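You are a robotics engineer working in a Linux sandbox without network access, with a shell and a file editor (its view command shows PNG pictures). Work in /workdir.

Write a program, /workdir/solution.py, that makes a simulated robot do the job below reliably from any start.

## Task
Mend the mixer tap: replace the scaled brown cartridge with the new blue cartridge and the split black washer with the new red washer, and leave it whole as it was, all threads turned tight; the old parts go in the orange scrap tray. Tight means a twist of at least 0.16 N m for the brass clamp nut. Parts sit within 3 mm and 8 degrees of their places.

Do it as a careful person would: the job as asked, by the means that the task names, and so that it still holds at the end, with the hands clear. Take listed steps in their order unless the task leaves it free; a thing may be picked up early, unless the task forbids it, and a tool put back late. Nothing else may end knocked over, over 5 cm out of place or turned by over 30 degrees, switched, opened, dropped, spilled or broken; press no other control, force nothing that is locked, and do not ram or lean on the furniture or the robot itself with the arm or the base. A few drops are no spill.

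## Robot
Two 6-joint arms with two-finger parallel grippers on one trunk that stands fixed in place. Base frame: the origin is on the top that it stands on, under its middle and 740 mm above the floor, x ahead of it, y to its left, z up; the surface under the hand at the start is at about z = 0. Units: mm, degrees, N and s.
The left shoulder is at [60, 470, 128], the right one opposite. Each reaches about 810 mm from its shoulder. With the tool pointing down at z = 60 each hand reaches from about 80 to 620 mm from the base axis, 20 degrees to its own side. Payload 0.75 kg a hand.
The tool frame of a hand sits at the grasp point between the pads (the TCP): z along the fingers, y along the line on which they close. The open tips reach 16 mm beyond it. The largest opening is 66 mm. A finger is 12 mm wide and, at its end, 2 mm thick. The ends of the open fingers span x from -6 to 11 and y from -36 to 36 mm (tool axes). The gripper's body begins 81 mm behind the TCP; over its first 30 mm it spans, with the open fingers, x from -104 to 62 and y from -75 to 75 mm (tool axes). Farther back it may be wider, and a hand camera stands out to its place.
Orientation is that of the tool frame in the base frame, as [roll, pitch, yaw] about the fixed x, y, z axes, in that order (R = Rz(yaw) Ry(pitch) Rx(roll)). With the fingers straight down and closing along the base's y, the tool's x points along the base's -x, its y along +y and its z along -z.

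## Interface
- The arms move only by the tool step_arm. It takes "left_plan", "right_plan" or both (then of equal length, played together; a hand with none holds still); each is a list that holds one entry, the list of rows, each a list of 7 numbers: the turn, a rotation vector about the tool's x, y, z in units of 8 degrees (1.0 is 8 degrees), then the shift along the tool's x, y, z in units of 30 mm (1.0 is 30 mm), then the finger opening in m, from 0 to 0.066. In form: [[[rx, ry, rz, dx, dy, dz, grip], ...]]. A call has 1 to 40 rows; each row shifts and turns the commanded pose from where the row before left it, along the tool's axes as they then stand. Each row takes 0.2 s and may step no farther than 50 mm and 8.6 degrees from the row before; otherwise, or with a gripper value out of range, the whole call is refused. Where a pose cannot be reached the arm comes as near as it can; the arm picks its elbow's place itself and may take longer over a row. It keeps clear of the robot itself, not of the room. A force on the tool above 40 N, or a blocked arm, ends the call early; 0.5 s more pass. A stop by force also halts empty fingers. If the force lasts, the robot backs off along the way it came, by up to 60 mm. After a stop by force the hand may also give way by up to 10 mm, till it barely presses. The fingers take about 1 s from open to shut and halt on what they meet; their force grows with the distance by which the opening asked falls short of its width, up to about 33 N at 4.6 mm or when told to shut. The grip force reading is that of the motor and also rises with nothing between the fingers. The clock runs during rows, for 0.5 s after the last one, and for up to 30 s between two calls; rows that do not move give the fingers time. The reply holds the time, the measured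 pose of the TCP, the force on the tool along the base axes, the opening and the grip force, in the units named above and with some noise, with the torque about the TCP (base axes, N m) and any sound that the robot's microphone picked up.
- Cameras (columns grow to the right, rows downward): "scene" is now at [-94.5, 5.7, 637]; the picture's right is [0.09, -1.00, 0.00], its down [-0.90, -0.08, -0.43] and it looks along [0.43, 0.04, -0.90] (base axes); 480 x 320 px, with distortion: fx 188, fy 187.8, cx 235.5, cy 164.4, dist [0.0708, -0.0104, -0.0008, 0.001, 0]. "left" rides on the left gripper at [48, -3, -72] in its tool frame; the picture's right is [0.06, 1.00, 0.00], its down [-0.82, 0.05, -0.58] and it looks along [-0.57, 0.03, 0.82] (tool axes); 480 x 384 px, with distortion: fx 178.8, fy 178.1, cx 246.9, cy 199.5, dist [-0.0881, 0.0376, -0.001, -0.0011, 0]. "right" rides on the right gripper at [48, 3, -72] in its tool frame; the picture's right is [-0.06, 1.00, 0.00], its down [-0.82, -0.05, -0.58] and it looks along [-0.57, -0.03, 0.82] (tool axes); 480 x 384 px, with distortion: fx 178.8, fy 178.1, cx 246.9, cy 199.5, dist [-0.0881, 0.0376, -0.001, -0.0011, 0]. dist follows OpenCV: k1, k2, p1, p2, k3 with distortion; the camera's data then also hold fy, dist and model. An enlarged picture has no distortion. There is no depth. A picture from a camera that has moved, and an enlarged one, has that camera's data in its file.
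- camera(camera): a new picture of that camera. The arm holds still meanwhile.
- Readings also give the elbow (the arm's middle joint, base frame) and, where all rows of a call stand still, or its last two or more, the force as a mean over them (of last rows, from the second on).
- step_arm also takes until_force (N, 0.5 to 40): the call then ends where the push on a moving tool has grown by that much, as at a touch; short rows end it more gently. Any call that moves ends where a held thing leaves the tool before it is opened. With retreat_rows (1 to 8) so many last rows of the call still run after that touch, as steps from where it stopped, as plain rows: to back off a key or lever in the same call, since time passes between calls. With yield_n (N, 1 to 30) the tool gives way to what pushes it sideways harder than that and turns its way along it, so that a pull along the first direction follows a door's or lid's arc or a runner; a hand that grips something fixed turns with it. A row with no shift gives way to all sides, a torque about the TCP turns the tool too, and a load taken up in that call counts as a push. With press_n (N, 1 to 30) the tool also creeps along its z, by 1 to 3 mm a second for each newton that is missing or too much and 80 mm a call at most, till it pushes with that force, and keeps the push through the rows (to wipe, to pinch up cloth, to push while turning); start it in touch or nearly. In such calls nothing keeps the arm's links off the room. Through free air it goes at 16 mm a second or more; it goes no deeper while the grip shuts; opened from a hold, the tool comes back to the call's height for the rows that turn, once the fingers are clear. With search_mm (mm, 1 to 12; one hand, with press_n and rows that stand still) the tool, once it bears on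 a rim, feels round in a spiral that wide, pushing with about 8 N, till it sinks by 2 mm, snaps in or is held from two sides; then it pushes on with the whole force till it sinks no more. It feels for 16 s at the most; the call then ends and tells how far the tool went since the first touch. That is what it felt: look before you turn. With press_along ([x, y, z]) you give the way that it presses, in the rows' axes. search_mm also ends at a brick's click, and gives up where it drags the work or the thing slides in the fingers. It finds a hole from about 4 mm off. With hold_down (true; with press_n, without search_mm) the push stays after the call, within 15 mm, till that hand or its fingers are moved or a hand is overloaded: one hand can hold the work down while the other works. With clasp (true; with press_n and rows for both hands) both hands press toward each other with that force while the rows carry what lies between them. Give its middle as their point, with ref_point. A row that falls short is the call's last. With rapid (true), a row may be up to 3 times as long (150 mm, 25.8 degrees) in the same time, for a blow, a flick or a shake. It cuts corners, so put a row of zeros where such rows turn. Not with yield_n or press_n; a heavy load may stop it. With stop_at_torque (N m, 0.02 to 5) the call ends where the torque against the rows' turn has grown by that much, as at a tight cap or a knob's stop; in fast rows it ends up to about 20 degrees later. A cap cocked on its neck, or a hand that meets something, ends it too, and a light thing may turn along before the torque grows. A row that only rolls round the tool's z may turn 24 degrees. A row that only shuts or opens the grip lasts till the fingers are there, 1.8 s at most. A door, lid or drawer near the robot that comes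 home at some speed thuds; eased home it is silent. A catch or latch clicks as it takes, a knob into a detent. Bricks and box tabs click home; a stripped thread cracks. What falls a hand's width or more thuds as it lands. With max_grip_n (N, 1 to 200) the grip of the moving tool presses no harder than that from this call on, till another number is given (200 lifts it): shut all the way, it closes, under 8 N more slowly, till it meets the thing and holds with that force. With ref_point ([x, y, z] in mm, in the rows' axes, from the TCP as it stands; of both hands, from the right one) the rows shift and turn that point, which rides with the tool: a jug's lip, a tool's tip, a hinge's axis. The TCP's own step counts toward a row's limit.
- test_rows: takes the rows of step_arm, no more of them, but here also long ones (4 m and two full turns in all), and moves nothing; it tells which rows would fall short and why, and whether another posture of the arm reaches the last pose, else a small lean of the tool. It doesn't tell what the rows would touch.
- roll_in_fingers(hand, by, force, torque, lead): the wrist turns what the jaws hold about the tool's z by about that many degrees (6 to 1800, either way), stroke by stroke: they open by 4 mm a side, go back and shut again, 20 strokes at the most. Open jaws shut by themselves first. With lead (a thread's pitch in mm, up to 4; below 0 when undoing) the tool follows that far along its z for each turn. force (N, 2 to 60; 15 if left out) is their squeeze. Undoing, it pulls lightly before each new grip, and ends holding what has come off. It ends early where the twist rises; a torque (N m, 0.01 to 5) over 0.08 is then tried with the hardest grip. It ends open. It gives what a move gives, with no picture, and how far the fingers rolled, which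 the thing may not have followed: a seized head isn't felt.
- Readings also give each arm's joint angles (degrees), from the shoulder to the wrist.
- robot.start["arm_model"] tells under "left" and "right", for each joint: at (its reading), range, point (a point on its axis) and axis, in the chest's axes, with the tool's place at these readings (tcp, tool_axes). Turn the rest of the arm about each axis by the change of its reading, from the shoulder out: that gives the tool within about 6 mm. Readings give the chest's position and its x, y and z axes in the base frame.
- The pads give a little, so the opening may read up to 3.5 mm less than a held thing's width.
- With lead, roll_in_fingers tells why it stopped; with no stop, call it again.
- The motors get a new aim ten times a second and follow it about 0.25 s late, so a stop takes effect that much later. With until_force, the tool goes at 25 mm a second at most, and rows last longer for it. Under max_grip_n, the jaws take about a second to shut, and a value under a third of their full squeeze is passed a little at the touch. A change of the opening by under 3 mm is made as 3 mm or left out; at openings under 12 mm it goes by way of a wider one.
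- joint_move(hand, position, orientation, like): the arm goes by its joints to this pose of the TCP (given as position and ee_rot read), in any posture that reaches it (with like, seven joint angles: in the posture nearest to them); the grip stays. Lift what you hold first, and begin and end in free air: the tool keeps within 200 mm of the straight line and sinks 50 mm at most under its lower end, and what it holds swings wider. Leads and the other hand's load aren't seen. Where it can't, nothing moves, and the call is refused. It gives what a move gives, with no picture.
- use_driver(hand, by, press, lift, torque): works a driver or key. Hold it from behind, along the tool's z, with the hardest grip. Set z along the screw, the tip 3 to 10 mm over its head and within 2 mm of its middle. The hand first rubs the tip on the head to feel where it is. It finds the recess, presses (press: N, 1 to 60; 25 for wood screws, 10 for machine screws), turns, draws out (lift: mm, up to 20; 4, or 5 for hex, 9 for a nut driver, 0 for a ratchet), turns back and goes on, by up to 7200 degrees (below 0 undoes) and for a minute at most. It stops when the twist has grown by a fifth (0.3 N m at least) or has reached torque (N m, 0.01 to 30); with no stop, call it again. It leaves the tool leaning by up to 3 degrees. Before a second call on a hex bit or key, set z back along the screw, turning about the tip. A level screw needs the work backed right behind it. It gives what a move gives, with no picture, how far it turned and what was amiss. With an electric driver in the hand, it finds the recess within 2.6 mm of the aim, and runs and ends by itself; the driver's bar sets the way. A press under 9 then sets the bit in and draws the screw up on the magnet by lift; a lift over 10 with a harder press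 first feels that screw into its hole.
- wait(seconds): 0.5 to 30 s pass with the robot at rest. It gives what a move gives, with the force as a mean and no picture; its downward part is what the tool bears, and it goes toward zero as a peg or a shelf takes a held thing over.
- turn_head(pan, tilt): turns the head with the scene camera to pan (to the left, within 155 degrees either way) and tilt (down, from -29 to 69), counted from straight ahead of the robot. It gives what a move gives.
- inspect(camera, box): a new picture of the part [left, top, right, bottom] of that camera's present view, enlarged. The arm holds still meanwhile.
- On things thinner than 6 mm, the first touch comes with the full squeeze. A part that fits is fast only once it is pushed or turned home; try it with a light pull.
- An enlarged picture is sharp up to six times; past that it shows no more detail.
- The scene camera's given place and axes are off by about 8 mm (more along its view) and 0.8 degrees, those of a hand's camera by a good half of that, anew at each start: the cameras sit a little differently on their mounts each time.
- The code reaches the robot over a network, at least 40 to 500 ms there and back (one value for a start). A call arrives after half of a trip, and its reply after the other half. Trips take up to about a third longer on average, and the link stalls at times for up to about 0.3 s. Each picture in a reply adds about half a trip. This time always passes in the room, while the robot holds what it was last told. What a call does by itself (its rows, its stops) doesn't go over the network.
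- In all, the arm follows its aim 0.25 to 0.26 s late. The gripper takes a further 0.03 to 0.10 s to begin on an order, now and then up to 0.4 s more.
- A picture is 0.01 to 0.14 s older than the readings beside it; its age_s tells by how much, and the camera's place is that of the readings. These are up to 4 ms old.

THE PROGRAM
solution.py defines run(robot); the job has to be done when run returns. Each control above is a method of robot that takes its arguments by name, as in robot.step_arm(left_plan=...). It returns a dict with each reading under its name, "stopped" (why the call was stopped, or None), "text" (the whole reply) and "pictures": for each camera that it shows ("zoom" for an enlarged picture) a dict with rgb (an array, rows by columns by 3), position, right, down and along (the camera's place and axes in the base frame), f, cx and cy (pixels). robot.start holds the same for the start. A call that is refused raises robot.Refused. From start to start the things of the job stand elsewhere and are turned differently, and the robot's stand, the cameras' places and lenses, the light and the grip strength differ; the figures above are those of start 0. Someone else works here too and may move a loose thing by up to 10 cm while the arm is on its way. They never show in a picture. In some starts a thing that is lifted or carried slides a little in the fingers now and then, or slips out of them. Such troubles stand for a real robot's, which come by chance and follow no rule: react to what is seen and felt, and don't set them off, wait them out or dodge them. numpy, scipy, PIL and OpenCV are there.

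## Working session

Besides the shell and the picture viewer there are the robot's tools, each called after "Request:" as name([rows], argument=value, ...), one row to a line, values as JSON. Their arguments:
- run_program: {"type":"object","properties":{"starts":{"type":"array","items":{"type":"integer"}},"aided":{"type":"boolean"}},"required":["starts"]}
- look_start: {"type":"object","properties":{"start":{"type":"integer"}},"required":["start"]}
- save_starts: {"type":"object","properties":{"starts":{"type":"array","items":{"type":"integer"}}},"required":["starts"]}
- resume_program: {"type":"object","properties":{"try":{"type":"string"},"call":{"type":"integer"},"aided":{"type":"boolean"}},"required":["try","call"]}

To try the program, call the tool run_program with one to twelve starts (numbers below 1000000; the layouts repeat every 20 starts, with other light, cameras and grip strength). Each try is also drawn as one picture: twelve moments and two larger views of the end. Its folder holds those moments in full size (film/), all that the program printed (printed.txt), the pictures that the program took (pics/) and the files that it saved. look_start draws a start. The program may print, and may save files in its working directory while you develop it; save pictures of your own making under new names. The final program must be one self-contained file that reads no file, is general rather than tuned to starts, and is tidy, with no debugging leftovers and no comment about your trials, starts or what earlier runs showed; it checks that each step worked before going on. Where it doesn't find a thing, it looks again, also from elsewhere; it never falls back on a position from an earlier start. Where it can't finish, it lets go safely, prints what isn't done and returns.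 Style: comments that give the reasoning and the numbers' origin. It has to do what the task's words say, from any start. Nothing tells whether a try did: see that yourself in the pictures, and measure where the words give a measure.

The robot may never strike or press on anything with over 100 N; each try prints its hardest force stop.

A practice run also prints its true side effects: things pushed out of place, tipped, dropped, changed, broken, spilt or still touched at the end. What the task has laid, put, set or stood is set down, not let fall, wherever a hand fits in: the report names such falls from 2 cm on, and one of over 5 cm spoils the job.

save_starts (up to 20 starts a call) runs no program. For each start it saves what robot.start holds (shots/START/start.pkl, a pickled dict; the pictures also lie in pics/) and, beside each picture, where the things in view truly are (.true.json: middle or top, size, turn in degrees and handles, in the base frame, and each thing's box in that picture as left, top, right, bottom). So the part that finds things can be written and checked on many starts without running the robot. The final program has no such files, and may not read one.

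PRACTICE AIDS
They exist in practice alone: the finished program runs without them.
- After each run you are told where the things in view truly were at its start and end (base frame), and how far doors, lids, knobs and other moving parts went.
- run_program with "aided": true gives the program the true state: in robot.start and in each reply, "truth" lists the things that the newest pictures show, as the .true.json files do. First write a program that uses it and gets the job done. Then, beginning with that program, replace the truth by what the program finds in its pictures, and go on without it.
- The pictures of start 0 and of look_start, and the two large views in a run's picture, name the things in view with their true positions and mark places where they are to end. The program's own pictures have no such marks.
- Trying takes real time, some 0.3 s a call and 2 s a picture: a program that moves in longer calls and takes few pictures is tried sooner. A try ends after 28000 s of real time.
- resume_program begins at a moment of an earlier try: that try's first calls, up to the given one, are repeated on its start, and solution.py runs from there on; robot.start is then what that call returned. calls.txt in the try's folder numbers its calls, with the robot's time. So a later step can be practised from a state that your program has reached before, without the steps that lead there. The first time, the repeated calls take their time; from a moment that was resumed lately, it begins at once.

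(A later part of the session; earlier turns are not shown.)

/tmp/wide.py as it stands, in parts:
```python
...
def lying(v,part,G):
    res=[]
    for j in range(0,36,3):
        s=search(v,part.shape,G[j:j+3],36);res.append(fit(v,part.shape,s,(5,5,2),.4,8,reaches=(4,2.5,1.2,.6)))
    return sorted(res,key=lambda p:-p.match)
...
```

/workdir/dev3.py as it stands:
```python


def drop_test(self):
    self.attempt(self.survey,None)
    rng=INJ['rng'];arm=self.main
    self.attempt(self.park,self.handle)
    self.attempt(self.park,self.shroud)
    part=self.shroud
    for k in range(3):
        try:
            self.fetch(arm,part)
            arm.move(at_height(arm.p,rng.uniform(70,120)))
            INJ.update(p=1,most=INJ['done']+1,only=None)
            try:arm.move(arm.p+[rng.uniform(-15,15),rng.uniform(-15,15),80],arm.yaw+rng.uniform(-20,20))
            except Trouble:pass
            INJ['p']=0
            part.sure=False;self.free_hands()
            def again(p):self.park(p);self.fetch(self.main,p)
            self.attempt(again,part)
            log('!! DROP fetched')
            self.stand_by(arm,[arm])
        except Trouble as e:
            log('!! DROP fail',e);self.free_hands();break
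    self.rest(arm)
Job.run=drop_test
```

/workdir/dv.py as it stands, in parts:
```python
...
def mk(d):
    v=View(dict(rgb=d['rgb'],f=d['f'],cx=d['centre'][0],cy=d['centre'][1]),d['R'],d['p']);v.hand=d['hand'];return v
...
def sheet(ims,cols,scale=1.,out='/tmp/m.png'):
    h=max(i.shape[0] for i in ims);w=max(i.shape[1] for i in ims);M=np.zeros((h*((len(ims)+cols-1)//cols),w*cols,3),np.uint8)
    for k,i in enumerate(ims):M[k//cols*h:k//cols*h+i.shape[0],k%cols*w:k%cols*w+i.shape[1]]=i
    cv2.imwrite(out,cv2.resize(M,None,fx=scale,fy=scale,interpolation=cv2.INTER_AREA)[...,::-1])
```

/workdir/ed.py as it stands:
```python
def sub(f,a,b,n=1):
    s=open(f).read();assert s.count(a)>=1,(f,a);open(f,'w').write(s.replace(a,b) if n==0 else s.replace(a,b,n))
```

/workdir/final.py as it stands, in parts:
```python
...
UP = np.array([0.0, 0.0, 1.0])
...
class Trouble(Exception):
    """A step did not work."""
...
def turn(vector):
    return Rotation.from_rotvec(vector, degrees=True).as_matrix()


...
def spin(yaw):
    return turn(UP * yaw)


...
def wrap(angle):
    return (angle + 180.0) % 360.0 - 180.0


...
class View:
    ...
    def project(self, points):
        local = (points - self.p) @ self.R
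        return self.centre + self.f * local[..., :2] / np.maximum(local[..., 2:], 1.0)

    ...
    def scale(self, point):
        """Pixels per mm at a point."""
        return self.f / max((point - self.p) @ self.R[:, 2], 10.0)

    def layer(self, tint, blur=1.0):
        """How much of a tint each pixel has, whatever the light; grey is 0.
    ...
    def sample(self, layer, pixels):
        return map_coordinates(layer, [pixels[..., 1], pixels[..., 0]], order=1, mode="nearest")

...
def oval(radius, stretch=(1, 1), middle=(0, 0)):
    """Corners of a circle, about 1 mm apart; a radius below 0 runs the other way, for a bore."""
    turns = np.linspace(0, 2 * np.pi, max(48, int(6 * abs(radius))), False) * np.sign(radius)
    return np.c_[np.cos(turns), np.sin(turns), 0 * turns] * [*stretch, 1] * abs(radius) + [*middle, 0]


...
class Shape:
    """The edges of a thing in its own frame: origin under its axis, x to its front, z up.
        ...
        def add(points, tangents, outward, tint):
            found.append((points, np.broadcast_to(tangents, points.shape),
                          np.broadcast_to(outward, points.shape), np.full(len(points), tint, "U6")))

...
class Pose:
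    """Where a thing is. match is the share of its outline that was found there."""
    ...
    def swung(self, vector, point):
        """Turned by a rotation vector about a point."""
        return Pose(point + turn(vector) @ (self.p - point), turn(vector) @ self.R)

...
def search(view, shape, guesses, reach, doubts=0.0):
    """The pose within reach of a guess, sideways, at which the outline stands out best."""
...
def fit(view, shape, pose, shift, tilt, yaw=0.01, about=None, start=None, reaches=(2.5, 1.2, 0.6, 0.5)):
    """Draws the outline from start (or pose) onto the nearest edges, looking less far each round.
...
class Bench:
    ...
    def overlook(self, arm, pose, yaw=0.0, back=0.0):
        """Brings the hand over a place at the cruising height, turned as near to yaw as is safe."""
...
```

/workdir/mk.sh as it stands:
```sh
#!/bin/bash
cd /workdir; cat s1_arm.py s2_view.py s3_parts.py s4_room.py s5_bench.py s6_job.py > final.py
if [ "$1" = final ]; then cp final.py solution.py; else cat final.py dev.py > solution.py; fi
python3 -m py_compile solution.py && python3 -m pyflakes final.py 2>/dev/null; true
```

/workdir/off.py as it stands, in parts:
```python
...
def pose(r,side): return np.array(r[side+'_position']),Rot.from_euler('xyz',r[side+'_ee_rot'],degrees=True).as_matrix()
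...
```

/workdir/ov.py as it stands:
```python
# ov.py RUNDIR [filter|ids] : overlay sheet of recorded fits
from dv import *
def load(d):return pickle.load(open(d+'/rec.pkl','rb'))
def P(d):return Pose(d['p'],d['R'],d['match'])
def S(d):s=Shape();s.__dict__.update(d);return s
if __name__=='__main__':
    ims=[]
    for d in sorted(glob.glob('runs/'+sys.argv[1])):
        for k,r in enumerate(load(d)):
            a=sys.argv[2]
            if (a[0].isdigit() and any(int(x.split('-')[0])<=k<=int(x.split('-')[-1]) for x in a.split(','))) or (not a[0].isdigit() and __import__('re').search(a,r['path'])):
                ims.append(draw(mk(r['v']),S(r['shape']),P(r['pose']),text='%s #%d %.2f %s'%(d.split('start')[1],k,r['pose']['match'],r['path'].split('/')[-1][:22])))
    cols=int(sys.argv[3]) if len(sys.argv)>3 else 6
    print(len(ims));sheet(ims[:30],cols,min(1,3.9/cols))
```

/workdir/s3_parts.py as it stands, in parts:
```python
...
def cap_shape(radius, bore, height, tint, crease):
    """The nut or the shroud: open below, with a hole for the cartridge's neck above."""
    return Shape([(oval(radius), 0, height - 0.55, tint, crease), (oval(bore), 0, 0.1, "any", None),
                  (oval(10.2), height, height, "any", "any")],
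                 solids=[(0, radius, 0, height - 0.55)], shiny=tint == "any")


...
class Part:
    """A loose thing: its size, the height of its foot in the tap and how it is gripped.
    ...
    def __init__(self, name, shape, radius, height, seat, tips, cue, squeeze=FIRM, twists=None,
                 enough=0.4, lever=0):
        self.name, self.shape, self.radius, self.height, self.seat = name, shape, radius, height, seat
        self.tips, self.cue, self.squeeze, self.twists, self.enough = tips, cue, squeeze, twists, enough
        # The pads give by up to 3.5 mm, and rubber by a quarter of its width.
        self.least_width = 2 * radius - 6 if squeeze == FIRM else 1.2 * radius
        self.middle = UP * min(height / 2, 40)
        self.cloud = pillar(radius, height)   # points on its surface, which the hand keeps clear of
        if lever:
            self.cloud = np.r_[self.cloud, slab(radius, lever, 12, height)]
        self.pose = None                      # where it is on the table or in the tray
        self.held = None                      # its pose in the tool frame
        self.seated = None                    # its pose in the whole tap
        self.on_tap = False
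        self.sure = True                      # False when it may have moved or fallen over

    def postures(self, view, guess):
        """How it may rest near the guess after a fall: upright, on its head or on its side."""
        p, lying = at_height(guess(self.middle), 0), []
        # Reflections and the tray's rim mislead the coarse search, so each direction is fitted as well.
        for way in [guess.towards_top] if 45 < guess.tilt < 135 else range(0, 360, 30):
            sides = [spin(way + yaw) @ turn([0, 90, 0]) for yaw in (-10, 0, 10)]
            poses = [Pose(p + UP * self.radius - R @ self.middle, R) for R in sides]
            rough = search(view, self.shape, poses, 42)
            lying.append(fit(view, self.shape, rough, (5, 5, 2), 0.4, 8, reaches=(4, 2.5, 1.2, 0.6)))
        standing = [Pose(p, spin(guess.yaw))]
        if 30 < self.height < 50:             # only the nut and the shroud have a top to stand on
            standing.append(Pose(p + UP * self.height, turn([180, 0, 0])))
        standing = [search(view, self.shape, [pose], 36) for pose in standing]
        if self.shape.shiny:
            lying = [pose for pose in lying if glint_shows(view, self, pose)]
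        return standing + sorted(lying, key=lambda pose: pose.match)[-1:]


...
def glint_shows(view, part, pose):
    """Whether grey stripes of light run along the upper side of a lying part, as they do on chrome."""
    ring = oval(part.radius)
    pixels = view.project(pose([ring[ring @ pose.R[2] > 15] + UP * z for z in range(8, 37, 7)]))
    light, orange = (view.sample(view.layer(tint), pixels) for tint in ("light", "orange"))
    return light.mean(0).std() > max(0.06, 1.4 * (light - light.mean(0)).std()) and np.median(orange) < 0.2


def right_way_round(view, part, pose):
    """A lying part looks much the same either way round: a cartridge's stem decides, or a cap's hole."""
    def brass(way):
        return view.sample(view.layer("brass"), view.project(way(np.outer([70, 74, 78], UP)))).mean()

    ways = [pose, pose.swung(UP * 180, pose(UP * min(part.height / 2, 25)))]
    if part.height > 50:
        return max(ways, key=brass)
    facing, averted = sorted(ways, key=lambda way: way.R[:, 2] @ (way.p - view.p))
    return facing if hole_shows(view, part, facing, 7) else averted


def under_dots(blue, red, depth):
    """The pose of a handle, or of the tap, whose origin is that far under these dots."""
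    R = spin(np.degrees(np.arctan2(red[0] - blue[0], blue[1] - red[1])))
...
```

```bash
cd /workdir && sed -n 228,325p s5_bench.py; cat dev.py | head -120; cat tr.sh lg.sh
```

```text
        if any(other is not part and other.pose and other.sure and other.height > 30
               and np.linalg.norm(other.pose(other.middle) - middle) < other.radius + 8
               for other in self.room.things):
            return False
        if part in (self.nut, self.shroud) and not part.sure and pose.tilt < 45:
            return hole_shows(self.view, part, pose, 1.5)         # on its head it has the same outline
        if part is self.shroud and 45 < pose.tilt < 135:
            return glint_shows(self.view, part, pose)             # any straight edge passes for its rim
        return True

    def confirm(self, arm, part, guess):
        """The part's pose if the hand camera finds it near the guess, else None."""
        middle = guess(part.middle)
        self.overlook(arm, Pose(middle), wrap(guess.yaw + 180) if part is self.handle else 0.0)
        guesses, reach = [guess], APART
        if part is self.handle:
            view = arm.look(block(guess.p, 45, 0, 25))
            guesses, reach = [under_dots(*view.on_level(pair, 21), 21) for pair in dot_pairs(view, 21)], 3
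        elif not part.sure and part is not self.tray:
            guesses, reach = part.postures(arm.look(block(middle, 70, 0, part.height)), guess), 6
        best, least = None, 0.6 if part.height < 10 else part.enough  # a washer shows clearly
        for pose in guesses:
            yaw = 8 if part in (self.handle, self.tray) or pose.tilt > 45 else 0.01
            pose = self.measure(arm, part.shape, pose, reach, (5, 5, 4), yaw=yaw)
            if 45 < pose.tilt < 135:          # a lying part needs a second round to get its direction
                pose = fit(self.view, part.shape, pose, 3, 0.4, yaw)
            edge_on = part.height < 10 and pose.tilt > 45             # then its bore does not show
            if pose.match > (best.match if best else least - 0.25 * edge_on):
                best = pose if self.plausible(arm, part, pose) else best
        if best and best.tilt > 45:           # other things can pass for it, but from one place only
            self.overlook(arm, Pose(best(part.middle)), (best.towards_top + 90) % 180 - 90, 50)
            best = self.measure(arm, part.shape, best, 9, 3, yaw=3)
            if 30 < part.height and best.tilt < 135:
                view = arm.look(block(best(UP * 22), 0.75 * part.height, 0, 2 * part.radius))
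                best = self.measure(arm, part.shape, right_way_round(view, part, best), 5, 3, yaw=3)
            return best if best.match > least - 0.1 else None
        if best is None:
            return None
        best = best.plumb(part.height / 2)
        return self.front_of_cartridge(squared_up(self.view, best)) if part is self.cartridge else best

    def front_of_cartridge(self, pose):
        """The square stem leaves four ways for the rib to point; each view shows two at best."""
        first, unseen = pose.yaw % 90 - 45, {0, 1, 2, 3}
        nearer, farther = sorted(self.arms, key=lambda arm: arm.overreach(pose.p))
        for arm in [nearer] + [farther] * int(farther.overreach(pose.p) < 60):
            for twist in (0, 180, 90, -90):
                self.overlook(arm, pose, wrap(first + twist), 45)
                seen = self.measure(arm, self.cartridge.shape, pose, APART, (3, 3, 2))
                if seen.match < self.cartridge.enough:
                    return None
                faces = variants(squared_up(self.view, seen.plumb(41)), range(0, 360, 90))
                mark = search(self.view, MARK, faces, 1.0)
                if mark.match > 0.55:
                    return Pose(pose.p, mark.R)
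                sight = at_height(self.view.p - seen.p, 0)
                unseen -= {k for k in range(4) if faces[k].R[:, 0] @ sight > 0.6 * np.linalg.norm(sight)}
        # The arms may not get round to the rib's side at all.
        return Pose(pose.p, faces[unseen.pop()].R) if len(unseen) == 1 else None

    def looker(self, arm, pose):
        """This arm, unless it cannot get over the place and the other is nearer."""
        return arm if arm.overreach(pose.p) < 60 else min(self.arms, key=lambda one: one.overreach(pose.p))

    def leads(self, arm, part):
        """Places where a part may be: where it last was, round about there, then all over the table."""
        last = part.pose
        if last and np.hypot(*(last.p - self.tap[arm].p)[:2]) > 30:
            yield last
        part.sure = False
        for yaw in (0, 180) if last else ():
            looker = self.looker(arm, last)
            self.overlook(looker, last, yaw, 50)
            found = self.candidates(looker.look(block(last.p, 130, 0, 40)), part)
            yield from [pose for pose in found if pose.match > 0][:2]
        self.rest(self.busy or arm)
        found = [pose for view in self.tiles(0) for pose in self.candidates(view, part)]
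        found.sort(key=lambda pose: -pose.match)
        apart = [pose for k, pose in enumerate(found)             # the tiles overlap
                 if all(np.linalg.norm(pose.p - other.p) > 25 for other in found[:k])]
        yield from apart[:5]
        if part is not self.tray and self.tray.pose:              # no cue is sure against the orange
            yield from (Pose(self.tray.pose([x, y, 0])) for x in (-32, 32) for y in (-22, 22))

    def locate(self, arm, part):
        """Finds a part where it was last seen or, if it has moved, wherever it is now.

        It gives the arm that has seen it: each arm reads places a few mm differently.
        """
        for guess in self.leads(arm, part):
            looker = self.looker(arm, guess)
            if not looker.holding and looker.grip < WIDE:
                looker.fingers(WIDE)
            pose = self.confirm(looker, part, guess)
            if pose:
                part.pose, part.sure = pose, pose.tilt < 45
                return looker
        part.pose = None

# ======== dev hooks ========
import pickle,time,traceback,sys,functools
np.set_printoptions(precision=1,suppress=True,linewidth=250,floatmode='fixed')
LOG=open('log.txt','w');MOV=open('moves.txt','w');REC=[];ST=dict(t=0,depth=0,n=0,truth={},path=[])
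def log(*a): print('%4d %5.0f'%(ST['n'],ST['t']),' '*ST['depth'],*a,file=LOG,flush=True)
def short(x):
    if isinstance(x,Part):return x.name
    if isinstance(x,Arm):return x.side[0]
    if isinstance(x,Pose):return 'P%s y%.0f t%.1f m%.2f'%(x.p,x.yaw,x.tilt,x.match)
    if isinstance(x,np.ndarray):return str(x) if x.ndim==1 else 'R%.0f'%heading(x@FINGERS_DOWN)
    if isinstance(x,(Shape,View)):return ''
    if isinstance(x,(tuple,list)):return '('+' '.join(short(y) for y in x)+')'
    if isinstance(x,float):return '%.2f'%x
    return str(x)[:40]
def trace(cls,name):
    f=getattr(cls,name)
    @functools.wraps(f)
    def g(self,*a,**k):
        log('>',name,*[short(x) for x in a]);ST['depth']+=1;ST['path'].append(name+':'+','.join(x.name for x in a if isinstance(x,Part)))
        try:r=f(self,*a,**k)
        except Exception as e:log('!!',name,type(e).__name__,e);raise
        finally:ST['depth']-=1;ST['path'].pop()
        if r is not None:log('<',name,short(r))
        return r
    setattr(cls,name,g)
for c in(Bench,Job):
    for n,f in list(vars(c).items()):
        if callable(f) and not isinstance(f,staticmethod) and n not in('__init__','travel','sight','scene','measure','tiles','candidates','in_tray','looker','taker','table_grasp','hover','overlook','grasp','hand_for','way_to','at_tap','roll','stroke','grip_nut','grip','let_go','rest','rise','press','run','attempt','leads','plausible','find','on_table','free_of'):trace(c,n)
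_fit=fit
def vd(view):return dict(rgb=view.rgb.astype(np.uint8),f=view.f,centre=view.centre,R=view.R,p=view.p,hand=view.hand)
def fit(view,shape,pose,*a,**k):
    r=_fit(view,shape,pose,*a,**k)
    REC.append(dict(v=vd(view),shape=shape.__dict__,guess=ST.get('guess',pose).__dict__.copy(),start=pose.__dict__.copy(),pose=r.__dict__.copy(),args=[x.__dict__ if isinstance(x,Pose) else x for x in a],kw={n:x.__dict__ if isinstance(x,Pose) else x for n,x in k.items()},path='/'.join(ST['path']),n=ST['n'],truth=ST['truth'],opt=ST.get('opt')))
    g=ST.pop('guess',pose);log('fit#%d'%(len(REC)-1),'s%.2f'%pose.match,short(r),'d',r.p-g.p,'rot',angles(r.R@g.R.T))
    return r
_sight=Bench.sight
def sight(self,arm,shape,guess,*a,**k):ST['guess']=guess;ST['opt']=(a,k);return _sight(self,arm,shape,guess,*a,**k)
Bench.sight=sight
_look=Arm.look
def look(self,*a):
    p0=self.p;v=_look(self,*a);print(ST['n'],self.side[0],'look drift',self.p-p0,file=MOV,flush=True);ST['last']=v;return v
Arm.look=look
_search=search
def search(view,shape,gs,*a,**k):
    r=_search(view,shape,gs,*a,**k);pose=gs[0]
    if shape in(MARK,LEAFLET):
        REC.append(dict(v=vd(view),shape=shape.__dict__,guess=pose.__dict__.copy(),start=pose.__dict__.copy(),pose=r.__dict__.copy(),args=[x.__dict__ if isinstance(x,Pose) else x for x in a],kw={n:x.__dict__ if isinstance(x,Pose) else x for n,x in k.items()},path='/'.join(ST['path'])+'/search',n=ST['n'],truth=ST['truth']));log('search#%d'%(len(REC)-1),short(r))
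    return r
_move=Arm.move
def move(self,p,yaw=None,pace=30.,push=None,**k):
    p0=self.p;_move(self,p,yaw,pace,push,**k)
    R=self.in_reach(np.array(p),upright(yaw) if np.ndim(yaw)==0 else yaw) if yaw is not None else self.R
    print(ST['n'],self.side[0],'to',np.array(p),'d',p-p0,'err',self.p-p,'rot',angles(self.R@R.T),'push',push,'F',self.force,'lag',np.array2string(self.aim-self.q,precision=2),file=MOV,flush=True)
    if push is not None:log('push',push,'to',np.array(p),'err',self.p-p,'F',self.force,'op',self.opening)
Arm.move=move
_lu=Arm.line_up
def line_up(self,p,R):
    n=ST['n'];_lu(self,p,R);log('lined',ST['n']-n,self.p-p)
Arm.line_up=line_up
_fingers=Arm.fingers
def fingers(self,o,f=None):
    p0=self.p;_fingers(self,o,f);print(ST['n'],self.side[0],'fingers',o,'drift',self.p-p0,file=MOV,flush=True)
    if o==0:log('shut',self.side[0],self.opening,'at',self.p,'yaw %.0f'%self.yaw)
Arm.fingers=fingers
_roll=Job.roll
def roll(self,arm,by,**k):
    _roll(self,arm,by,**k)
    if arm.grip==0:log('roll',round(by),'twist',arm.twist,'p',arm.p,'F',arm.force,'q5 %.1f aim %.1f'%(arm.q[5],arm.aim[5]),'op',arm.opening)
Job.roll=roll
import random
INJ=dict(p=0.0,most=1,only=('new cartridge',),rng=None,done=0)
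_send=Arm.send
def send(self,rows,**k):
    r=INJ['rng'];h=self.holding
    if h and not k and INJ['done']<INJ['most'] and sum(np.linalg.norm(x[3:6]) for x in rows)*30>15 and (not INJ['only'] or h.name in INJ['only']) and np.hypot(*(self.p-ST['job'].tap[self].p)[:2])>60 and r.random()<INJ['p']:
        INJ['done']+=1;n=r.randrange(len(rows));w=min(.066,(self.opening+6)/1000)
        self.holding=None;_send(self,rows[:n]+[x[:6]+[w] for x in (rows+self.still(3))[n:n+3]]);self.aim=self.q.copy();self.holding=h
        log('!! INJECT',h.name,self.p,'/'.join(ST['path']));return _send(self,self.still(9))
    _send(self,rows,**k)
Arm.send=send
_init=Job.__init__
def init(self,r):ST['job']=self;_init(self,r)
Job.__init__=init
class Spy:
    def __init__(self,r):self._r=r;self.start=r.start;self.Refused=r.Refused
    def __getattr__(self,n):
        f=getattr(self._r,n)
        def g(**k):
            r=f(**k);ST['n']+=1;ST['t']=r.get('time_s',ST['t'])
            if r.get('stopped'):log('STOP',r['stopped'])
            for l in r['text'].split('\n'):
                if 'heard' in l:log('HEARD',l[:150])
            if r.get('truth') and r.get('pictures'):
                for t in r['truth']:
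                    if 'centre' in t:
                        o=ST['truth'].get(t['name']);ST['truth']={**ST['truth'],t['name']:t}
                        if o is None or np.abs(np.subtract(o['centre'],t['centre'])).max()>0.5 or o['tilt']!=t['tilt']:log('    T',t['name'],t['centre'],'y',t['yaw'],'t',t['tilt'],t['foot_top_z'])
            return r
        return g
_run=run
def run(robot):
    t=time.time();INJ['rng']=random.Random(str(robot.start['left_position'])+str(robot.start['right_joint angles'])+str(int(robot.start['pictures']['scene']['rgb'].sum()))+INJ.get('seed',''))
    try:_run(Spy(robot))
    except Exception:log('Traceback',traceback.format_exc()[-1200:]);print('EXC',traceback.format_exc().split('\n')[-2])
    finally:pickle.dump(REC,open('rec.pkl','wb'));log('END real %.0f'%(time.time()-t))
#!/bin/bash
# tr.sh RUN : troubles per start
for d in runs/$1_start${2:-*}; do echo "== ${d##*start} $(tail -1 $d/log.txt | awk '{print $1,$2,$5}') $(head -c 60 $d/printed.txt)"; grep "!!\|STOP" $d/log.txt | grep -v "torque grew\|slipped out" | sed 's/; the commanded.*//; s/(the readings.*//; s/stopped in row.*hand)://; s/ Trouble//' | awk '{k=$1; if(k!=last || /STOP|INJ/ || prev ~ /STOP|INJ/) {$2="";print}; last=k; prev=$0}' | tr -s ' ' | sed 's/\[ /[/g' | cut -c1-${W:-110}; done
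#!/bin/bash
# lg.sh RUN START FROM TO [moves]
awk -v a=$3 -v b=$4 '$1+0>=a && $1+0<=b' runs/$1_start$2/${5:-log}.txt | grep -v "> in_hand\|< in_hand\|< see_on\|< confirm\|look drift" | tr -s ' ' | sed 's/\[ /[/g; s/; the commanded.*//' | cut -c1-${W:-130}
```

```bash
cd /workdir && cat s2_view.py
```

```text
# ---------------------------------------------------------------------------------------------
# Seeing: outlines of known shapes are fitted to the edges in a picture
# ---------------------------------------------------------------------------------------------

def camera_axes(picture):
    axes = np.array([picture["right"], picture["down"], picture["along"]], float).T
    return Rotation.from_matrix(axes).as_matrix()


def frame(lens, R, p, points):
    """The box of a camera's view that holds the points, in that view's proportions."""
    height, width = lens["rgb"].shape[:2]
    if points is None:
        return [0, 0, width, height]
    local = (np.asarray(points, float) - p) @ R
    flat = local[:, :2] / np.maximum(local[:, 2:], 10.0)
    r2 = np.minimum((flat ** 2).sum(1, keepdims=True), 2.0)
    flat = flat * (1 + lens["dist"][0] * r2 + lens["dist"][1] * r2 ** 2)
    size = np.array([width, height], float)
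    pixels = np.clip(flat * lens["f"] + [lens["cx"], lens["cy"]], 0, size)
    part = size * np.clip((np.ptp(pixels, axis=0) / size).max(), 1 / 6, 1)   # sharp up to 6 times
    corner = np.clip((pixels.min(0) + pixels.max(0) - part) / 2, 0, size - part)
    return [int(value) for value in np.r_[corner, corner + part]]


def block(centre, half, low, high):
    return np.array([[centre[0] + x, centre[1] + y, z]
                     for x in (-half, half) for y in (-half, half) for z in (low, high)])


# Weights of red, green and blue that make a colour stand out from grey.
TINTS = {"red": (1.0, -1.0, 0.0), "blue": (-1.0, 0.0, 1.0), "brass": (0.5, 0.5, -1.0),
         "orange": (1.0, 0.0, -1.0)}


class View:
    """An enlarged picture (these have no distortion) with its camera's axes R and place p."""

    def __init__(self, picture, R, p, arm=None):
        self.rgb = picture["rgb"].astype(np.float32)
        self.f, self.centre = picture["f"], np.array([picture["cx"], picture["cy"]])
        self.R, self.p = R, p
        self.size = np.array(self.rgb.shape[1::-1])
        self.hand = None if arm is None else (arm.p, arm.R, arm.opening, arm.q)
        self.layers = {}

    def project(self, points):
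        local = (points - self.p) @ self.R
        return self.centre + self.f * local[..., :2] / np.maximum(local[..., 2:], 1.0)

    def rays(self, pixels):
        flat = (np.atleast_2d(pixels) - self.centre) / self.f
        return np.c_[flat, np.ones(len(flat))] @ self.R.T

    def on_level(self, pixels, z):
        rays = self.rays(pixels)
        return self.p + rays * ((z - self.p[2]) / rays[:, 2:])

    def scale(self, point):
        """Pixels per mm at a point."""
        return self.f / max((point - self.p) @ self.R[:, 2], 10.0)

    def layer(self, tint, blur=1.0):
        """How much of a tint each pixel has, whatever the light; grey is 0.

        "light", "dark" and "any" (an edge of either sense) go by the logarithm of the brightness,
        and "rough" by how much that varies nearby, which sets chrome off from the table.
        """
        if (tint, blur) not in self.layers:
            rgb = cv2.GaussianBlur(self.rgb, (0, 0), 0.8)
            if tint in TINTS:
                # Most of any picture is grey table or steel, which gives the colour of the light.
                cast = np.median((rgb / (rgb.mean(2, keepdims=True) + 1)).reshape(-1, 3)[::7], 0)
                cast = np.clip(cast, 0.8, 1.2)
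                rgb = np.minimum(rgb / cast, 255 / cast.max())     # a white glint stays white
                value = rgb @ np.float32(TINTS[tint]) / (rgb.mean(2) * 2 + 25)
            else:
                value = np.log(rgb.mean(2) + 15) * (-0.6 if tint == "dark" else 0.6)
            if tint == "rough":
                value = cv2.GaussianBlur(value, (0, 0), 1.0)
                value = cv2.morphologyEx(value, cv2.MORPH_GRADIENT, np.ones((5, 5)))
                value = cv2.morphologyEx(value, cv2.MORPH_CLOSE, np.ones((15, 15)))
            self.layers[tint, blur] = cv2.GaussianBlur(value.astype(np.float32), (0, 0), blur)
        return self.layers[tint, blur]

    def sample(self, layer, pixels):
        return map_coordinates(layer, [pixels[..., 1], pixels[..., 0]], order=1, mode="nearest")

    def shows(self, points):
        """Which points lie in the picture and not behind a finger."""
        pixels = self.project(points)
        seen = ((pixels > 3) & (pixels < self.size - 4)).all(1)
        if self.hand is not None:
            p, R, opening, _ = self.hand
            along = np.linspace(0, 1, 60)[:, None, None]
            x, y, z = np.moveaxis((points + along * (self.p - points) - p) @ R, -1, 0)
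            back, out = TIP + 2 - z, np.abs(y) - opening / 2
            # A finger is a wedge that widens backwards from its tip.
            seen &= ~((back > 0) & (np.abs(x - PAD_X) < 7 + 0.4 * back)
                      & (out > 0.8) & (out < 5 + 0.6 * back)).any(0)
        return seen

    def blobs(self, tint, level, least):
        """(middle, area, pixels) of each patch of a tint that has at least so many pixels."""
        layer = self.layer(tint, 0.5)
        count, labels, stats, middles = cv2.connectedComponentsWithStats(
            (layer > np.median(layer) + level).astype(np.uint8))
        return [(middles[k], stats[k, 4], np.argwhere(labels == k)[:, ::-1])
                for k in range(1, count) if stats[k, 4] >= least]


def oval(radius, stretch=(1, 1), middle=(0, 0)):
    """Corners of a circle, about 1 mm apart; a radius below 0 runs the other way, for a bore."""
    turns = np.linspace(0, 2 * np.pi, max(48, int(6 * abs(radius))), False) * np.sign(radius)
    return np.c_[np.cos(turns), np.sin(turns), 0 * turns] * [*stretch, 1] * abs(radius) + [*middle, 0]


def oblong(half_x, half_y, count):
    corners = np.array([[1, -1, 0], [1, 1, 0], [-1, 1, 0], [-1, -1, 0]]) * [half_x, half_y, 0]
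    return np.concatenate([np.linspace(a, b, count, False)
                           for a, b in zip(corners, np.roll(corners, -1, 0))])


class Shape:
    """The edges of a thing in its own frame: origin under its axis, x to its front, z up.

    walls: (ring, low, high, tint, crease). The rims and flanks that bound the tint are used, and
        where crease names a tint also the fold between the top and the wall that is in view.
    lines: (from, to, outward, tint).
    solids: (bore radius, radius, low, high), whatever may hide an edge.
    shiny: lying on the table its flanks mirror that, and its glints would be taken for them.
    """

    def __init__(self, walls=(), lines=(), solids=(), spacing=1.2, shiny=False):
        self.walls, self.lines, self.solids, self.spacing, self.shiny = walls, lines, solids, spacing, shiny

    def outline(self, eye):
        """Points, tangents, outward directions and tints of the edges that are seen from eye."""
        found = []
        rims_only = self.shiny and np.hypot(eye[0], eye[1]) > max(110, 1.3 * abs(eye[2]))

        def add(points, tangents, outward, tint):
            found.append((points, np.broadcast_to(tangents, points.shape),
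                          np.broadcast_to(outward, points.shape), np.full(len(points), tint, "U6")))

        def line(a, b, outward, tint):
            a, b = np.array(a, float), np.array(b, float)
            count = max(3, int(np.linalg.norm(b - a) / self.spacing))
            add(a + ((np.arange(count) + 0.5) / count)[:, None] * (b - a), b - a, outward, tint)

        for ring, low, high, tint, crease in self.walls:
            along = np.roll(ring, -1, 0) - ring
            rim, out = ring + along / 2, np.cross(along, UP)
            facing = ((eye - rim) * out).sum(1) > 0
            for z, face in ((high, 1), (low, -1))[:1 + (high > low)]:
                end_on = (eye[2] - z) * face > 0
                bounds, folds = facing != end_on, facing & end_on
                outward = out / np.linalg.norm(out, axis=1)[:, None] + UP * face
                add(rim[bounds] + UP * z, along[bounds], outward[bounds], tint)
                if crease:
                    add(rim[folds] + UP * z, along[folds], out[folds], crease)
            if high > low and not rims_only:
                for k in np.flatnonzero(facing != np.roll(facing, 1)):
                    line(ring[k] + UP * low, ring[k] + UP * high, out[k] + out[k - 1], tint)
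        for a, b, outward, tint in self.lines:
            line(a, b, np.array(outward, float), tint)
        points, tangents, outward, tints = (np.concatenate(part) for part in zip(*found))
        sight = (eye - points) / np.linalg.norm(eye - points, axis=1)[:, None]
        path = points + np.arange(1.0, 130.0, 1.0)[:, None, None] * sight
        across, height = np.hypot(path[..., 0], path[..., 1]), path[..., 2]
        seen = np.ones(len(points), bool)
        for bore, radius, low, high in self.solids:
            seen &= ~((across >= bore + 0.3 * (bore > 0)) & (across < radius - 0.3)
                      & (height > low + 0.3) & (height < high - 0.3)).any(0)
        return points[seen], tangents[seen], outward[seen], tints[seen]


class Pose:
    """Where a thing is. match is the share of its outline that was found there."""

    def __init__(self, p, R=None, match=0.0):
        self.p, self.R, self.match = np.array(p, float), np.eye(3) if R is None else R, match

    def __call__(self, points):
        return self.p + np.asarray(points, float) @ self.R.T

    def __matmul__(self, inner):
        return Pose(self(inner.p), self.R @ inner.R, inner.match)

    def sees(self, other):
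        """The other pose in this one's frame."""
        return Pose((other.p - self.p) @ self.R, self.R.T @ other.R, other.match)

    def raised(self, z):
        return Pose(self.p + UP * z, self.R, self.match)

    def swung(self, vector, point):
        """Turned by a rotation vector about a point."""
        return Pose(point + turn(vector) @ (self.p - point), turn(vector) @ self.R)

    def plumb(self, z):
        """The upright pose whose axis meets this one's at the height z."""
        return Pose(self([0, 0, z]) - UP * z, spin(self.yaw), self.match)

    @property
    def yaw(self):
        return heading(self.R)

    @property
    def tilt(self):
        return np.degrees(np.arccos(np.clip(self.R[2, 2], -1, 1)))

    @property
    def towards_top(self):
        """The heading in which a lying thing's top points."""
        return np.degrees(np.arctan2(self.R[1, 2], self.R[0, 2]))


def visible_edges(view, shape, pose):
    """A shape's edge points (in its own frame), with pixels, outward normals and tints."""
    points, tangents, outward, tints = shape.outline((view.p - pose.p) @ pose.R)
    pixels = view.project(pose(points))
    along = view.project(pose(points + 0.01 * tangents)) - pixels
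    normals = along[:, ::-1] * [1, -1] / (np.linalg.norm(along, axis=1)[:, None] + 1e-12)
    normals *= np.sign(((view.project(pose(points + 0.01 * outward)) - pixels) * normals).sum(1))[:, None]
    seen = view.shows(pose(points))
    return points[seen], pixels[seen], normals[seen], tints[seen]


def contrast(view, pixels, normals, tints, blur, gap):
    """How much the tint falls outwards across each edge point; pixels is (..., points, 2)."""
    result = np.zeros(pixels.shape[:-1], np.float32)
    for tint in set(tints):
        own, layer = tints == tint, view.layer(tint, blur)
        here, step = pixels[..., own, :], normals[own] * gap
        fall = view.sample(layer, here - step) - view.sample(layer, here + step)
        result[..., own] = np.abs(fall) if tint == "any" else fall
    return result


def variants(pose, yaws=(0,), heights=(0,)):
    """The pose turned about its own axis, and shifted along it."""
    return [Pose(pose([0, 0, z]), pose.R @ spin(yaw)) for yaw in yaws for z in heights]


def search(view, shape, guesses, reach, doubts=0.0):
    """The pose within reach of a guess, sideways, at which the outline stands out best."""
    scale = view.scale(guesses[0].p)
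    step = max(1.2 / scale, reach * np.clip(len(guesses) / 400, 1 / 22, 1 / 4))   # bounds the work
    grid = np.arange(-int(reach / step), int(reach / step) + 1) * step
    shifts = np.array([[x, y, 0] for x in grid for y in grid if np.hypot(x, y) <= reach])
    blur = round(max(1.0, 0.6 * step * scale), 1)
    best = Pose(guesses[0].p, guesses[0].R, -1.0)
    for guess, doubt in zip(guesses, np.broadcast_to(doubts, len(guesses))):
        points, _, normals, tints = visible_edges(view, shape, guess)
        if len(points) < 10:
            continue
        some = slice(None, None, len(points) // 130 + 1)
        pixels = view.project(guess(points[some]) + shifts[:, None])
        fall = contrast(view, pixels, normals[some], tints[some], blur, blur)
        # A contrast of 0.12 is a clear edge; more counts no more, or one glint would outweigh the rest.
        score = (np.sign(fall) * np.sqrt(np.minimum(np.abs(fall) / 0.12, 1))).mean(1)
        if score.max() - doubt > best.match:
            best = Pose(guess.p + shifts[score.argmax()], guess.R, score.max() - doubt)
    return best


def fit(view, shape, pose, shift, tilt, yaw=0.01, about=None, start=None, reaches=(2.5, 1.2, 0.6, 0.5)):
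    """Draws the outline from start (or pose) onto the nearest edges, looking less far each round.

    shift, tilt and yaw say how far pose is expected to be off, in the frame `about`. A seventh
    unknown is by how many pixels the blur of the picture makes a tinted thing look larger.
    """
    spread = np.r_[np.broadcast_to(shift, 3), np.broadcast_to(tilt, 2), yaw, 0.7]
    middle = pose(shape.outline((view.p - pose.p) @ pose.R)[0].mean(0))
    about, scale = about or Pose(middle), view.scale(middle)

    def moved(change):
        swung = pose.swung(about.R @ (change * spread)[3:6], about.p)
        return Pose(swung.p + about.R @ (change * spread)[:3], swung.R)

    change, match = np.zeros(7), 0.0
    if start is not None:
        change[3:6] = angles(start.R @ pose.R.T) @ about.R / spread[3:6]
        change[:3] = (start.p - moved(change).p) @ about.R / spread[:3]
    for reach in reaches:
        points, pixels, normals, tints = visible_edges(view, shape, moved(change))
        span = max(reach * scale, 2.0)
        steps = np.arange(-span - 0.5, span + 0.75, 0.5)
        fall = contrast(view, pixels + steps[:, None, None] * normals, normals, tints, 0.6, 1.2)
        peak = np.clip((fall * (1 - 0.4 * (steps[:, None] / span) ** 2)).argmax(0), 1, len(steps) - 2)
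        before, top, after = (fall[peak + k, np.arange(len(points))] for k in (-1, 0, 1))
        offset = steps[peak] + np.clip(0.25 * (before - after)
                                       / np.minimum(before - 2 * top + after, -1e-6), -1, 1)
        clear = (top > 0.02) & (np.abs(offset) < span)
        if clear.sum() < 10:
            return Pose(pose.p, pose.R)
        edge, weight = (pixels + offset[:, None] * normals)[clear], np.minimum(top[clear] / 0.08, 1)
        soft, bloat = max(0.7, span / 4), spread[6] * (tints[clear] != "any")

        def misfit(trial):
            off = view.project(moved(trial)(points[clear])) - edge
            return (off * normals[clear]).sum(1) + trial[6] * bloat

        def cost(trial):                      # it grows only slowly for an edge of something else
            off = misfit(trial)
            return np.r_[np.sign(off) * soft * np.sqrt(weight * np.log1p((off / soft) ** 2)), 2 * trial]

        change = least_squares(cost, change, method="lm", xtol=1e-4, ftol=1e-4).x
        match = (np.abs(misfit(change)) < max(1.0, 0.3 * scale)).sum() / len(points)
    result = moved(change)
    result.match = match
    return result
```

```bash
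cd /workdir && cat /tmp/l5.py; cat off.py | head -40; ls runs | grep 05[67]; for d in runs/057*; do echo $d; grep "INJECT\|DROP" $d/log.txt | cut -c1-110; done
```

```text
import sys;sys.path.insert(0,'/workdir')
from ov import *
keep=pickle.load(open('/tmp/lying.pkl','rb'))
shape=cap_shape(25.5,23.5,44.5,"any",None)
def glint(view,pose):
    ring=oval(25.5);ring=ring[ring@pose.R[2]>15]
    light=view.sample(view.layer("light"),view.project(pose([ring+UP*z for z in range(8,37,7)])))
    return light.mean(0).std(),(light-light.mean(0)).std()
def ok(v,p):a,b=glint(v,p);return a>max(.03,1.4*b)
def best(v,shape,c):
    out=[]
    for way in range(0,360,30):
        sides=[spin(way+y)@turn([0,90,0]) for y in(-10,0,10)]
        poses=[Pose(c-R@(UP*22),R) for R in sides]
        out.append(fit(v,shape,search(v,shape,poses,42),(5,5,2),0.4,8,reaches=(4,2.5,1.2,0.6)))
    return max(out,key=lambda p:p.match+ok(v,p))
sel=[];seen=set()
for x in keep:
    v=x[2]['v'];key=(x[0],*(v['p']/25).round(),*x[2]['truth']['chrome shroud']['centre'],round(v['f']/300))
    if v['p'][2]>200 and x[0][:3]=='057' and key not in seen:seen.add(key);sel.append(x)
print(len(sel));ims=[]
def show(d,k,v,c):
    p=best(v,shape,c);im=draw(v,shape,p);u=v.project(p(UP*22)).astype(int);s=int(55*v.scale(c))
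    im=cv2.resize(cv2.getRectSubPix(im,(2*s,2*s),tuple(map(float,u))),(180,180));cv2.putText(im,'%s#%d %.2f s%.1f'%(d[9:],k,p.match,v.scale(c)),(3,16),0,.5,(0,255,255),1)
    cv2.putText(im,'%.3f %.3f z%.0f'%(*glint(v,p),p.p[2]),(3,172),0,.5,(0,255,255),1);ims.append(im)
for d,k,r in sel[:40]:show(d,k,mk(r['v']),np.array(r['truth']['chrome shroud']['centre']))
sheet(ims,8)
import numpy as np, json, cv2, pickle
from PIL import Image
from scipy.spatial.transform import Rotation as Rot
np.set_printoptions(precision=2,suppress=True,linewidth=200)
def load(f):
    d=json.load(open(f+'.json')); d['rgb']=np.array(Image.open(f+'.png').convert('RGB')); return d
def camR(d): return np.array([d['right'],d['down'],d['along']],float).T
def proj(d,P,R=None,p=None):
    R=camR(d) if R is None else R; p=np.array(d['position']) if p is None else p
    X=(np.atleast_2d(P)-p)@R; x=X[:,0]/X[:,2];y=X[:,1]/X[:,2]
    if 'dist' in d:
        k1,k2,p1,p2,k3=d['dist'];r2=x*x+y*y;s=1+k1*r2+k2*r2*r2
        x,y=x*s+2*p1*x*y+p2*(r2+2*x*x),y*s+p1*(r2+2*y*y)+2*p2*x*y
    return np.c_[d['cx']+d['f']*x,d['cy']+d.get('fy',d['f'])*y]
def back(d,uv,z):
    K=np.array([[d['f'],0,d['cx']],[0,d.get('fy',d['f']),d['cy']],[0,0,1]])
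    n=cv2.undistortPoints(np.array(uv,float).reshape(-1,1,2),K,np.array(d.get('dist',[0]*5),float)).reshape(-1,2)
    r=np.c_[n,np.ones(len(n))]@camR(d).T;p=np.array(d['position'])
    return p+r*((z-p[2])/r[:,2])[:,None]
IDX=[0,1,3,4,5,6]
class Kin:
    def __init__(s,start,side):
        m=start['arm_model'][side]; c=np.array(start['chest position'])
        s.q0=np.radians(np.array(m['at'])[IDX]); s.pt=np.array(m['point'])[IDX]+c; s.ax=np.array(m['axis'])[IDX]
        s.ax/=np.linalg.norm(s.ax,axis=1)[:,None]
        s.p0=np.array(m['tcp'])+c; s.R0=Rot.from_matrix(np.array(m['tool_axes']).T).as_matrix()
    def fk(s,q):
        R=np.eye(3);t=np.zeros(3);A=[];P=[]
        for i in range(6):
            A.append(R@s.ax[i]);P.append(R@s.pt[i]+t)
            Ri=Rot.from_rotvec(s.ax[i]*(q[i]-s.q0[i])).as_matrix()
            t=t+R@(s.pt[i]-Ri@s.pt[i]);R=R@Ri
        p=R@s.p0+t;A=np.array(A);P=np.array(P)
        return p,R@s.R0,np.r_[np.cross(A,p-P).T,A.T]
    def ik(s,p,R,q):
        q=q.copy()
        for i in range(20):
            pp,RR,J=s.fk(q);e=np.r_[p-pp,Rot.from_matrix(R@RR.T).as_rotvec()]
            q+=np.linalg.solve(J,e)
            if np.abs(e).max()<1e-6:break
056_start0
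056_start11
056_start13
056_start17
056_start19
056_start3
057_start1
057_start10
057_start14
057_start17
057_start2
057_start3
057_start5
057_start8
runs/057_start1
  97   128  !! INJECT shroud [ 319.6 -344.2  176.6] 
 415   488  !! DROP fail the shroud is not in sight
runs/057_start10
 108   160  !! INJECT shroud [ 340.0 -285.1  187.4] 
 544   750  !! DROP fail the shroud is not in sight
runs/057_start14
 108   162  !! INJECT shroud [135.2  53.3 189.2] 
 249   363  !! DROP fetched
 285   413  !! INJECT shroud [139.0  51.0 145.2] 
 701  1022  !! DROP fail the shroud is not in sight
runs/057_start17
  98   115  !! INJECT shroud [ 114.2 -178.1  162.5] 
 254   291  !! DROP fetched
 283   320  !! INJECT shroud [ 401.2 -218.3  152.9] 
 303   340  !! DROP fetched
 323   368  !! DROP fail the shroud has gone from under the hand
runs/057_start2
 107   164  !! INJECT shroud [ 297.0 -275.8  197.5] 
 593   838  !! DROP fail the shroud is not in sight
runs/057_start3
 105   121  !! INJECT shroud [ 401.9 -222.4  166.0] 
 128   144  !! DROP fetched
 158   183  !! INJECT shroud [ 407.6 -204.6  185.2] 
 278   317  !! DROP fetched
 307   348  !! INJECT shroud [ 388.7 -227.7  179.9] 
 439   507  !! DROP fetched
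runs/057_start5
 106   129  !! INJECT shroud [ 427.1 -204.8  162.2] 
 483   539  !! DROP fail the shroud is not in sight
runs/057_start8
  99   113  !! INJECT shroud [ 392.6 -278.4  154.6] 
 121   136  !! DROP fetched
 152   175  !! INJECT shroud [ 377.7 -289.7  152.9] 
 567   614  !! DROP fail the shroud is not in sight
```

```bash
cd /workdir && cat ov.py && python3 - <<'E'
import pickle
keep=pickle.load(open('/tmp/lying.pkl','rb'))
print(len(keep)); x=keep[0]; print(x[0],x[1],x[2].keys()); print(x[2]['truth']['chrome shroud'])
E
```

```text
# ov.py RUNDIR [filter|ids] : overlay sheet of recorded fits
from dv import *
def load(d):return pickle.load(open(d+'/rec.pkl','rb'))
def P(d):return Pose(d['p'],d['R'],d['match'])
def S(d):s=Shape();s.__dict__.update(d);return s
if __name__=='__main__':
    ims=[]
    for d in sorted(glob.glob('runs/'+sys.argv[1])):
        for k,r in enumerate(load(d)):
            a=sys.argv[2]
            if (a[0].isdigit() and any(int(x.split('-')[0])<=k<=int(x.split('-')[-1]) for x in a.split(','))) or (not a[0].isdigit() and __import__('re').search(a,r['path'])):
                ims.append(draw(mk(r['v']),S(r['shape']),P(r['pose']),text='%s #%d %.2f %s'%(d.split('start')[1],k,r['pose']['match'],r['path'].split('/')[-1][:22])))
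    cols=int(sys.argv[3]) if len(sys.argv)>3 else 6
    print(len(ims));sheet(ims[:30],cols,min(1,3.9/cols))
279
039_start22 97 dict_keys(['v', 'shape', 'guess', 'start', 'pose', 'args', 'kw', 'path', 'n', 'truth', 'opt'])
{'name': 'chrome shroud', 'centre': [246.0, -209.0, 26.0], 'size': [51.0, 51.0, 44.0], 'yaw': 60.0, 'tilt': 90, 'foot_top_z': [-1.0, 53.0]}
```

```bash
cd /workdir && ./mk.sh && cat > /tmp/l6.py <<'E'
import sys;sys.path.insert(0,'/workdir')
from ov import *
keep=pickle.load(open('/tmp/lying.pkl','rb'))
shape=cap_shape(25.5,23.5,44.5,"any",None)
def glint(view,pose):
    ring=oval(25.5);ring=ring[ring@pose.R[2]>15]
    light=view.sample(view.layer("light"),view.project(pose([ring+UP*z for z in range(8,37,7)])))
    return light.mean(0).std(),(light-light.mean(0)).std()
def ok(v,p):a,b=glint(v,p);return a>max(.03,1.4*b)
def best(v,shape,c):
    out=[]
    for way in range(0,360,30):
        sides=[spin(way+y)@turn([0,90,0]) for y in(-10,0,10)]
        poses=[Pose(c-R@(UP*22),R) for R in sides]
        out.append(fit(v,shape,search(v,shape,poses,20),(5,5,2),0.4,8,reaches=(4,2.5,1.2,0.6)))
    return max(out,key=lambda p:p.match+ok(v,p))
sel=[];seen=set()
for x in keep:
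    v=x[2]['v'];key=(x[0],*(v['p']/40).round(),*x[2]['truth']['chrome shroud']['centre'])
    if v['p'][2]>200 and key not in seen:seen.add(key);sel.append(x)
print(len(sel));ims=[]
part=Part("shroud",shape,25.5,44.5,86,12,None)
res=[]
def show(d,k,v,c):
    p=best(v,shape,c)
    if p.match<.45 or not ok(v,p):return
    ways=[p,p.swung(UP*180,p(UP*22))]
    facing,_=sorted(ways,key=lambda way: way.R[:,2]@(way.p-v.p))
    L=v.layer('light');pts=np.r_[oval(19),oval(15)]+UP*44.5
    s_=v.sample(L,v.project(facing(pts)))-np.median(L)
    e=v.p-facing(UP*44.5);cos=facing.R[:,2]@e/np.linalg.norm(e)
    hole=Shape([(oval(10.2),44.5,44.5,"any","any")]);h=search(v,hole,[facing],7).match
    im=cv2.cvtColor(v.rgb.astype(np.uint8),cv2.COLOR_RGB2BGR);u=v.project(p(UP*22)).astype(int);s=int(48*v.scale(c))
    im=cv2.resize(cv2.getRectSubPix(im,(2*s,2*s),tuple(map(float,u))),(160,160));cv2.putText(im,'%s c%.2f h%.2f'%(d[9:],cos,h),(3,14),0,.45,(0,255,255),1)
    cv2.putText(im,'%.2f %.2f'%(np.median(s_),s_.mean()),(3,154),0,.5,(0,255,255),1);ims.append((cos,im))
for d,k,r in sel:show(d,k,mk(r['v']),np.array(r['truth']['chrome shroud']['centre']))
ims.sort(key=lambda x:-x[0]);print(len(ims))
sheet([i for _,i in ims[:40]],8)
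E
timeout 550 python3 /tmp/l6.py; grep -n "def sheet" -A8 dv.py
```

```text
46
46
20:def sheet(ims,cols,scale=1.,out='/tmp/m.png'):
21-    h=max(i.shape[0] for i in ims);w=max(i.shape[1] for i in ims);M=np.zeros((h*((len(ims)+cols-1)//cols),w*cols,3),np.uint8)
22-    for k,i in enumerate(ims):M[k//cols*h:k//cols*h+i.shape[0],k%cols*w:k%cols*w+i.shape[1]]=i
23-    cv2.imwrite(out,cv2.resize(M,None,fx=scale,fy=scale,interpolation=cv2.INTER_AREA)[...,::-1])
```

View /tmp/m.png

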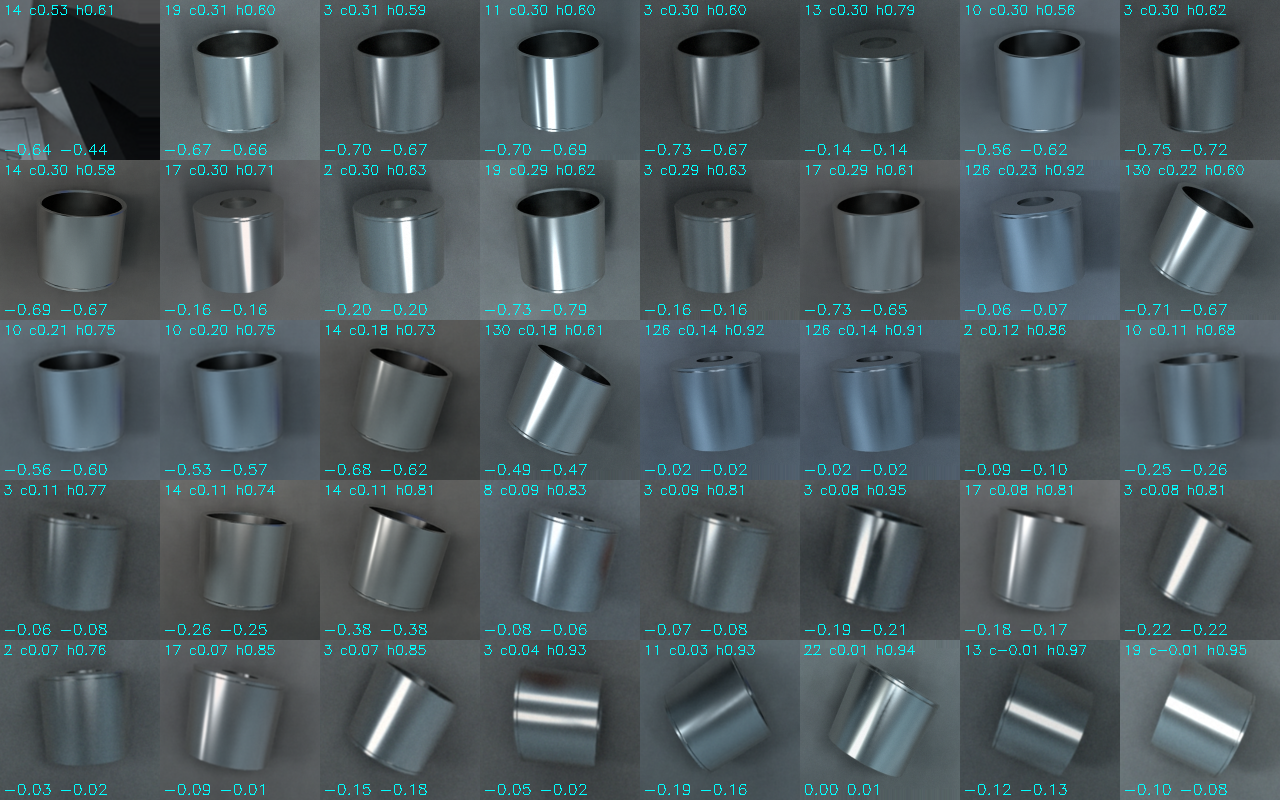

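```bash
cd /workdir && mkdir -p old/v057 && cp s[1-6]_*.py old/v057/ && python3 - <<'E'
from ed import sub
sub('s3_parts.py','> max(0.06, 1.4 *','> max(0.03, 1.4 *')
sub('s3_parts.py','standing = [search(view, self.shape, [pose], 36) for pose in standing]','standing = [search(view, self.shape, [pose], max(36, 2 * self.radius)) for pose in standing]')
sub('s3_parts.py','''    facing, averted = sorted(ways, key=lambda way: way.R[:, 2] @ (way.p - view.p))
    return facing if''','''    facing, averted = sorted(ways, key=lambda way: way.R[:, 2] @ (way.p - view.p))
    if part.shape.shiny:                      # its hole is faint, but its open end is nearly black
        dark = view.layer("dark")
        end = view.sample(dark, view.project(facing(oval(17) + UP * part.height)))
        return facing if np.median(end) < np.median(dark) + 0.35 else averted
    return facing if''')
sub('s5_bench.py','''        self.overlook(arm, Pose(middle), wrap(guess.yaw + 180) if part is self.handle else 0.0)
''','''        self.overlook(arm, Pose(middle), wrap(guess.yaw + 180 if part is self.handle else 70 * part.missed))
''')
sub('s5_bench.py','''        part.pose = None
        raise Trouble("the %s is not in sight" % part.name)''','''        part.pose, part.missed = None, part.missed + 1
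        raise Trouble("the %s is not in sight" % part.name)''')
sub('s3_parts.py','''fallen over

    def postures''','''fallen over
        self.missed = 0                       # each search that fails makes the next look from a new side

    def postures''')
E
./mk.sh; cat final.py dev.py dev3.py > solution.py; awk 'length>110' final.py; grep -n "missed" s*.py
```

```text
s3_parts.py:87:        self.missed = 0                       # each search that fails makes the next look from a new side
s5_bench.py:241:        self.overlook(arm, Pose(middle), wrap(guess.yaw + 180 if part is self.handle else 70 * part.missed))
s5_bench.py:325:        part.pose, part.missed = None, part.missed + 1
solution.py:690:        self.missed = 0                       # each search that fails makes the next look from a new side
solution.py:1098:        self.overlook(arm, Pose(middle), wrap(guess.yaw + 180 if part is self.handle else 70 * part.missed))
solution.py:1182:        part.pose, part.missed = None, part.missed + 1
```

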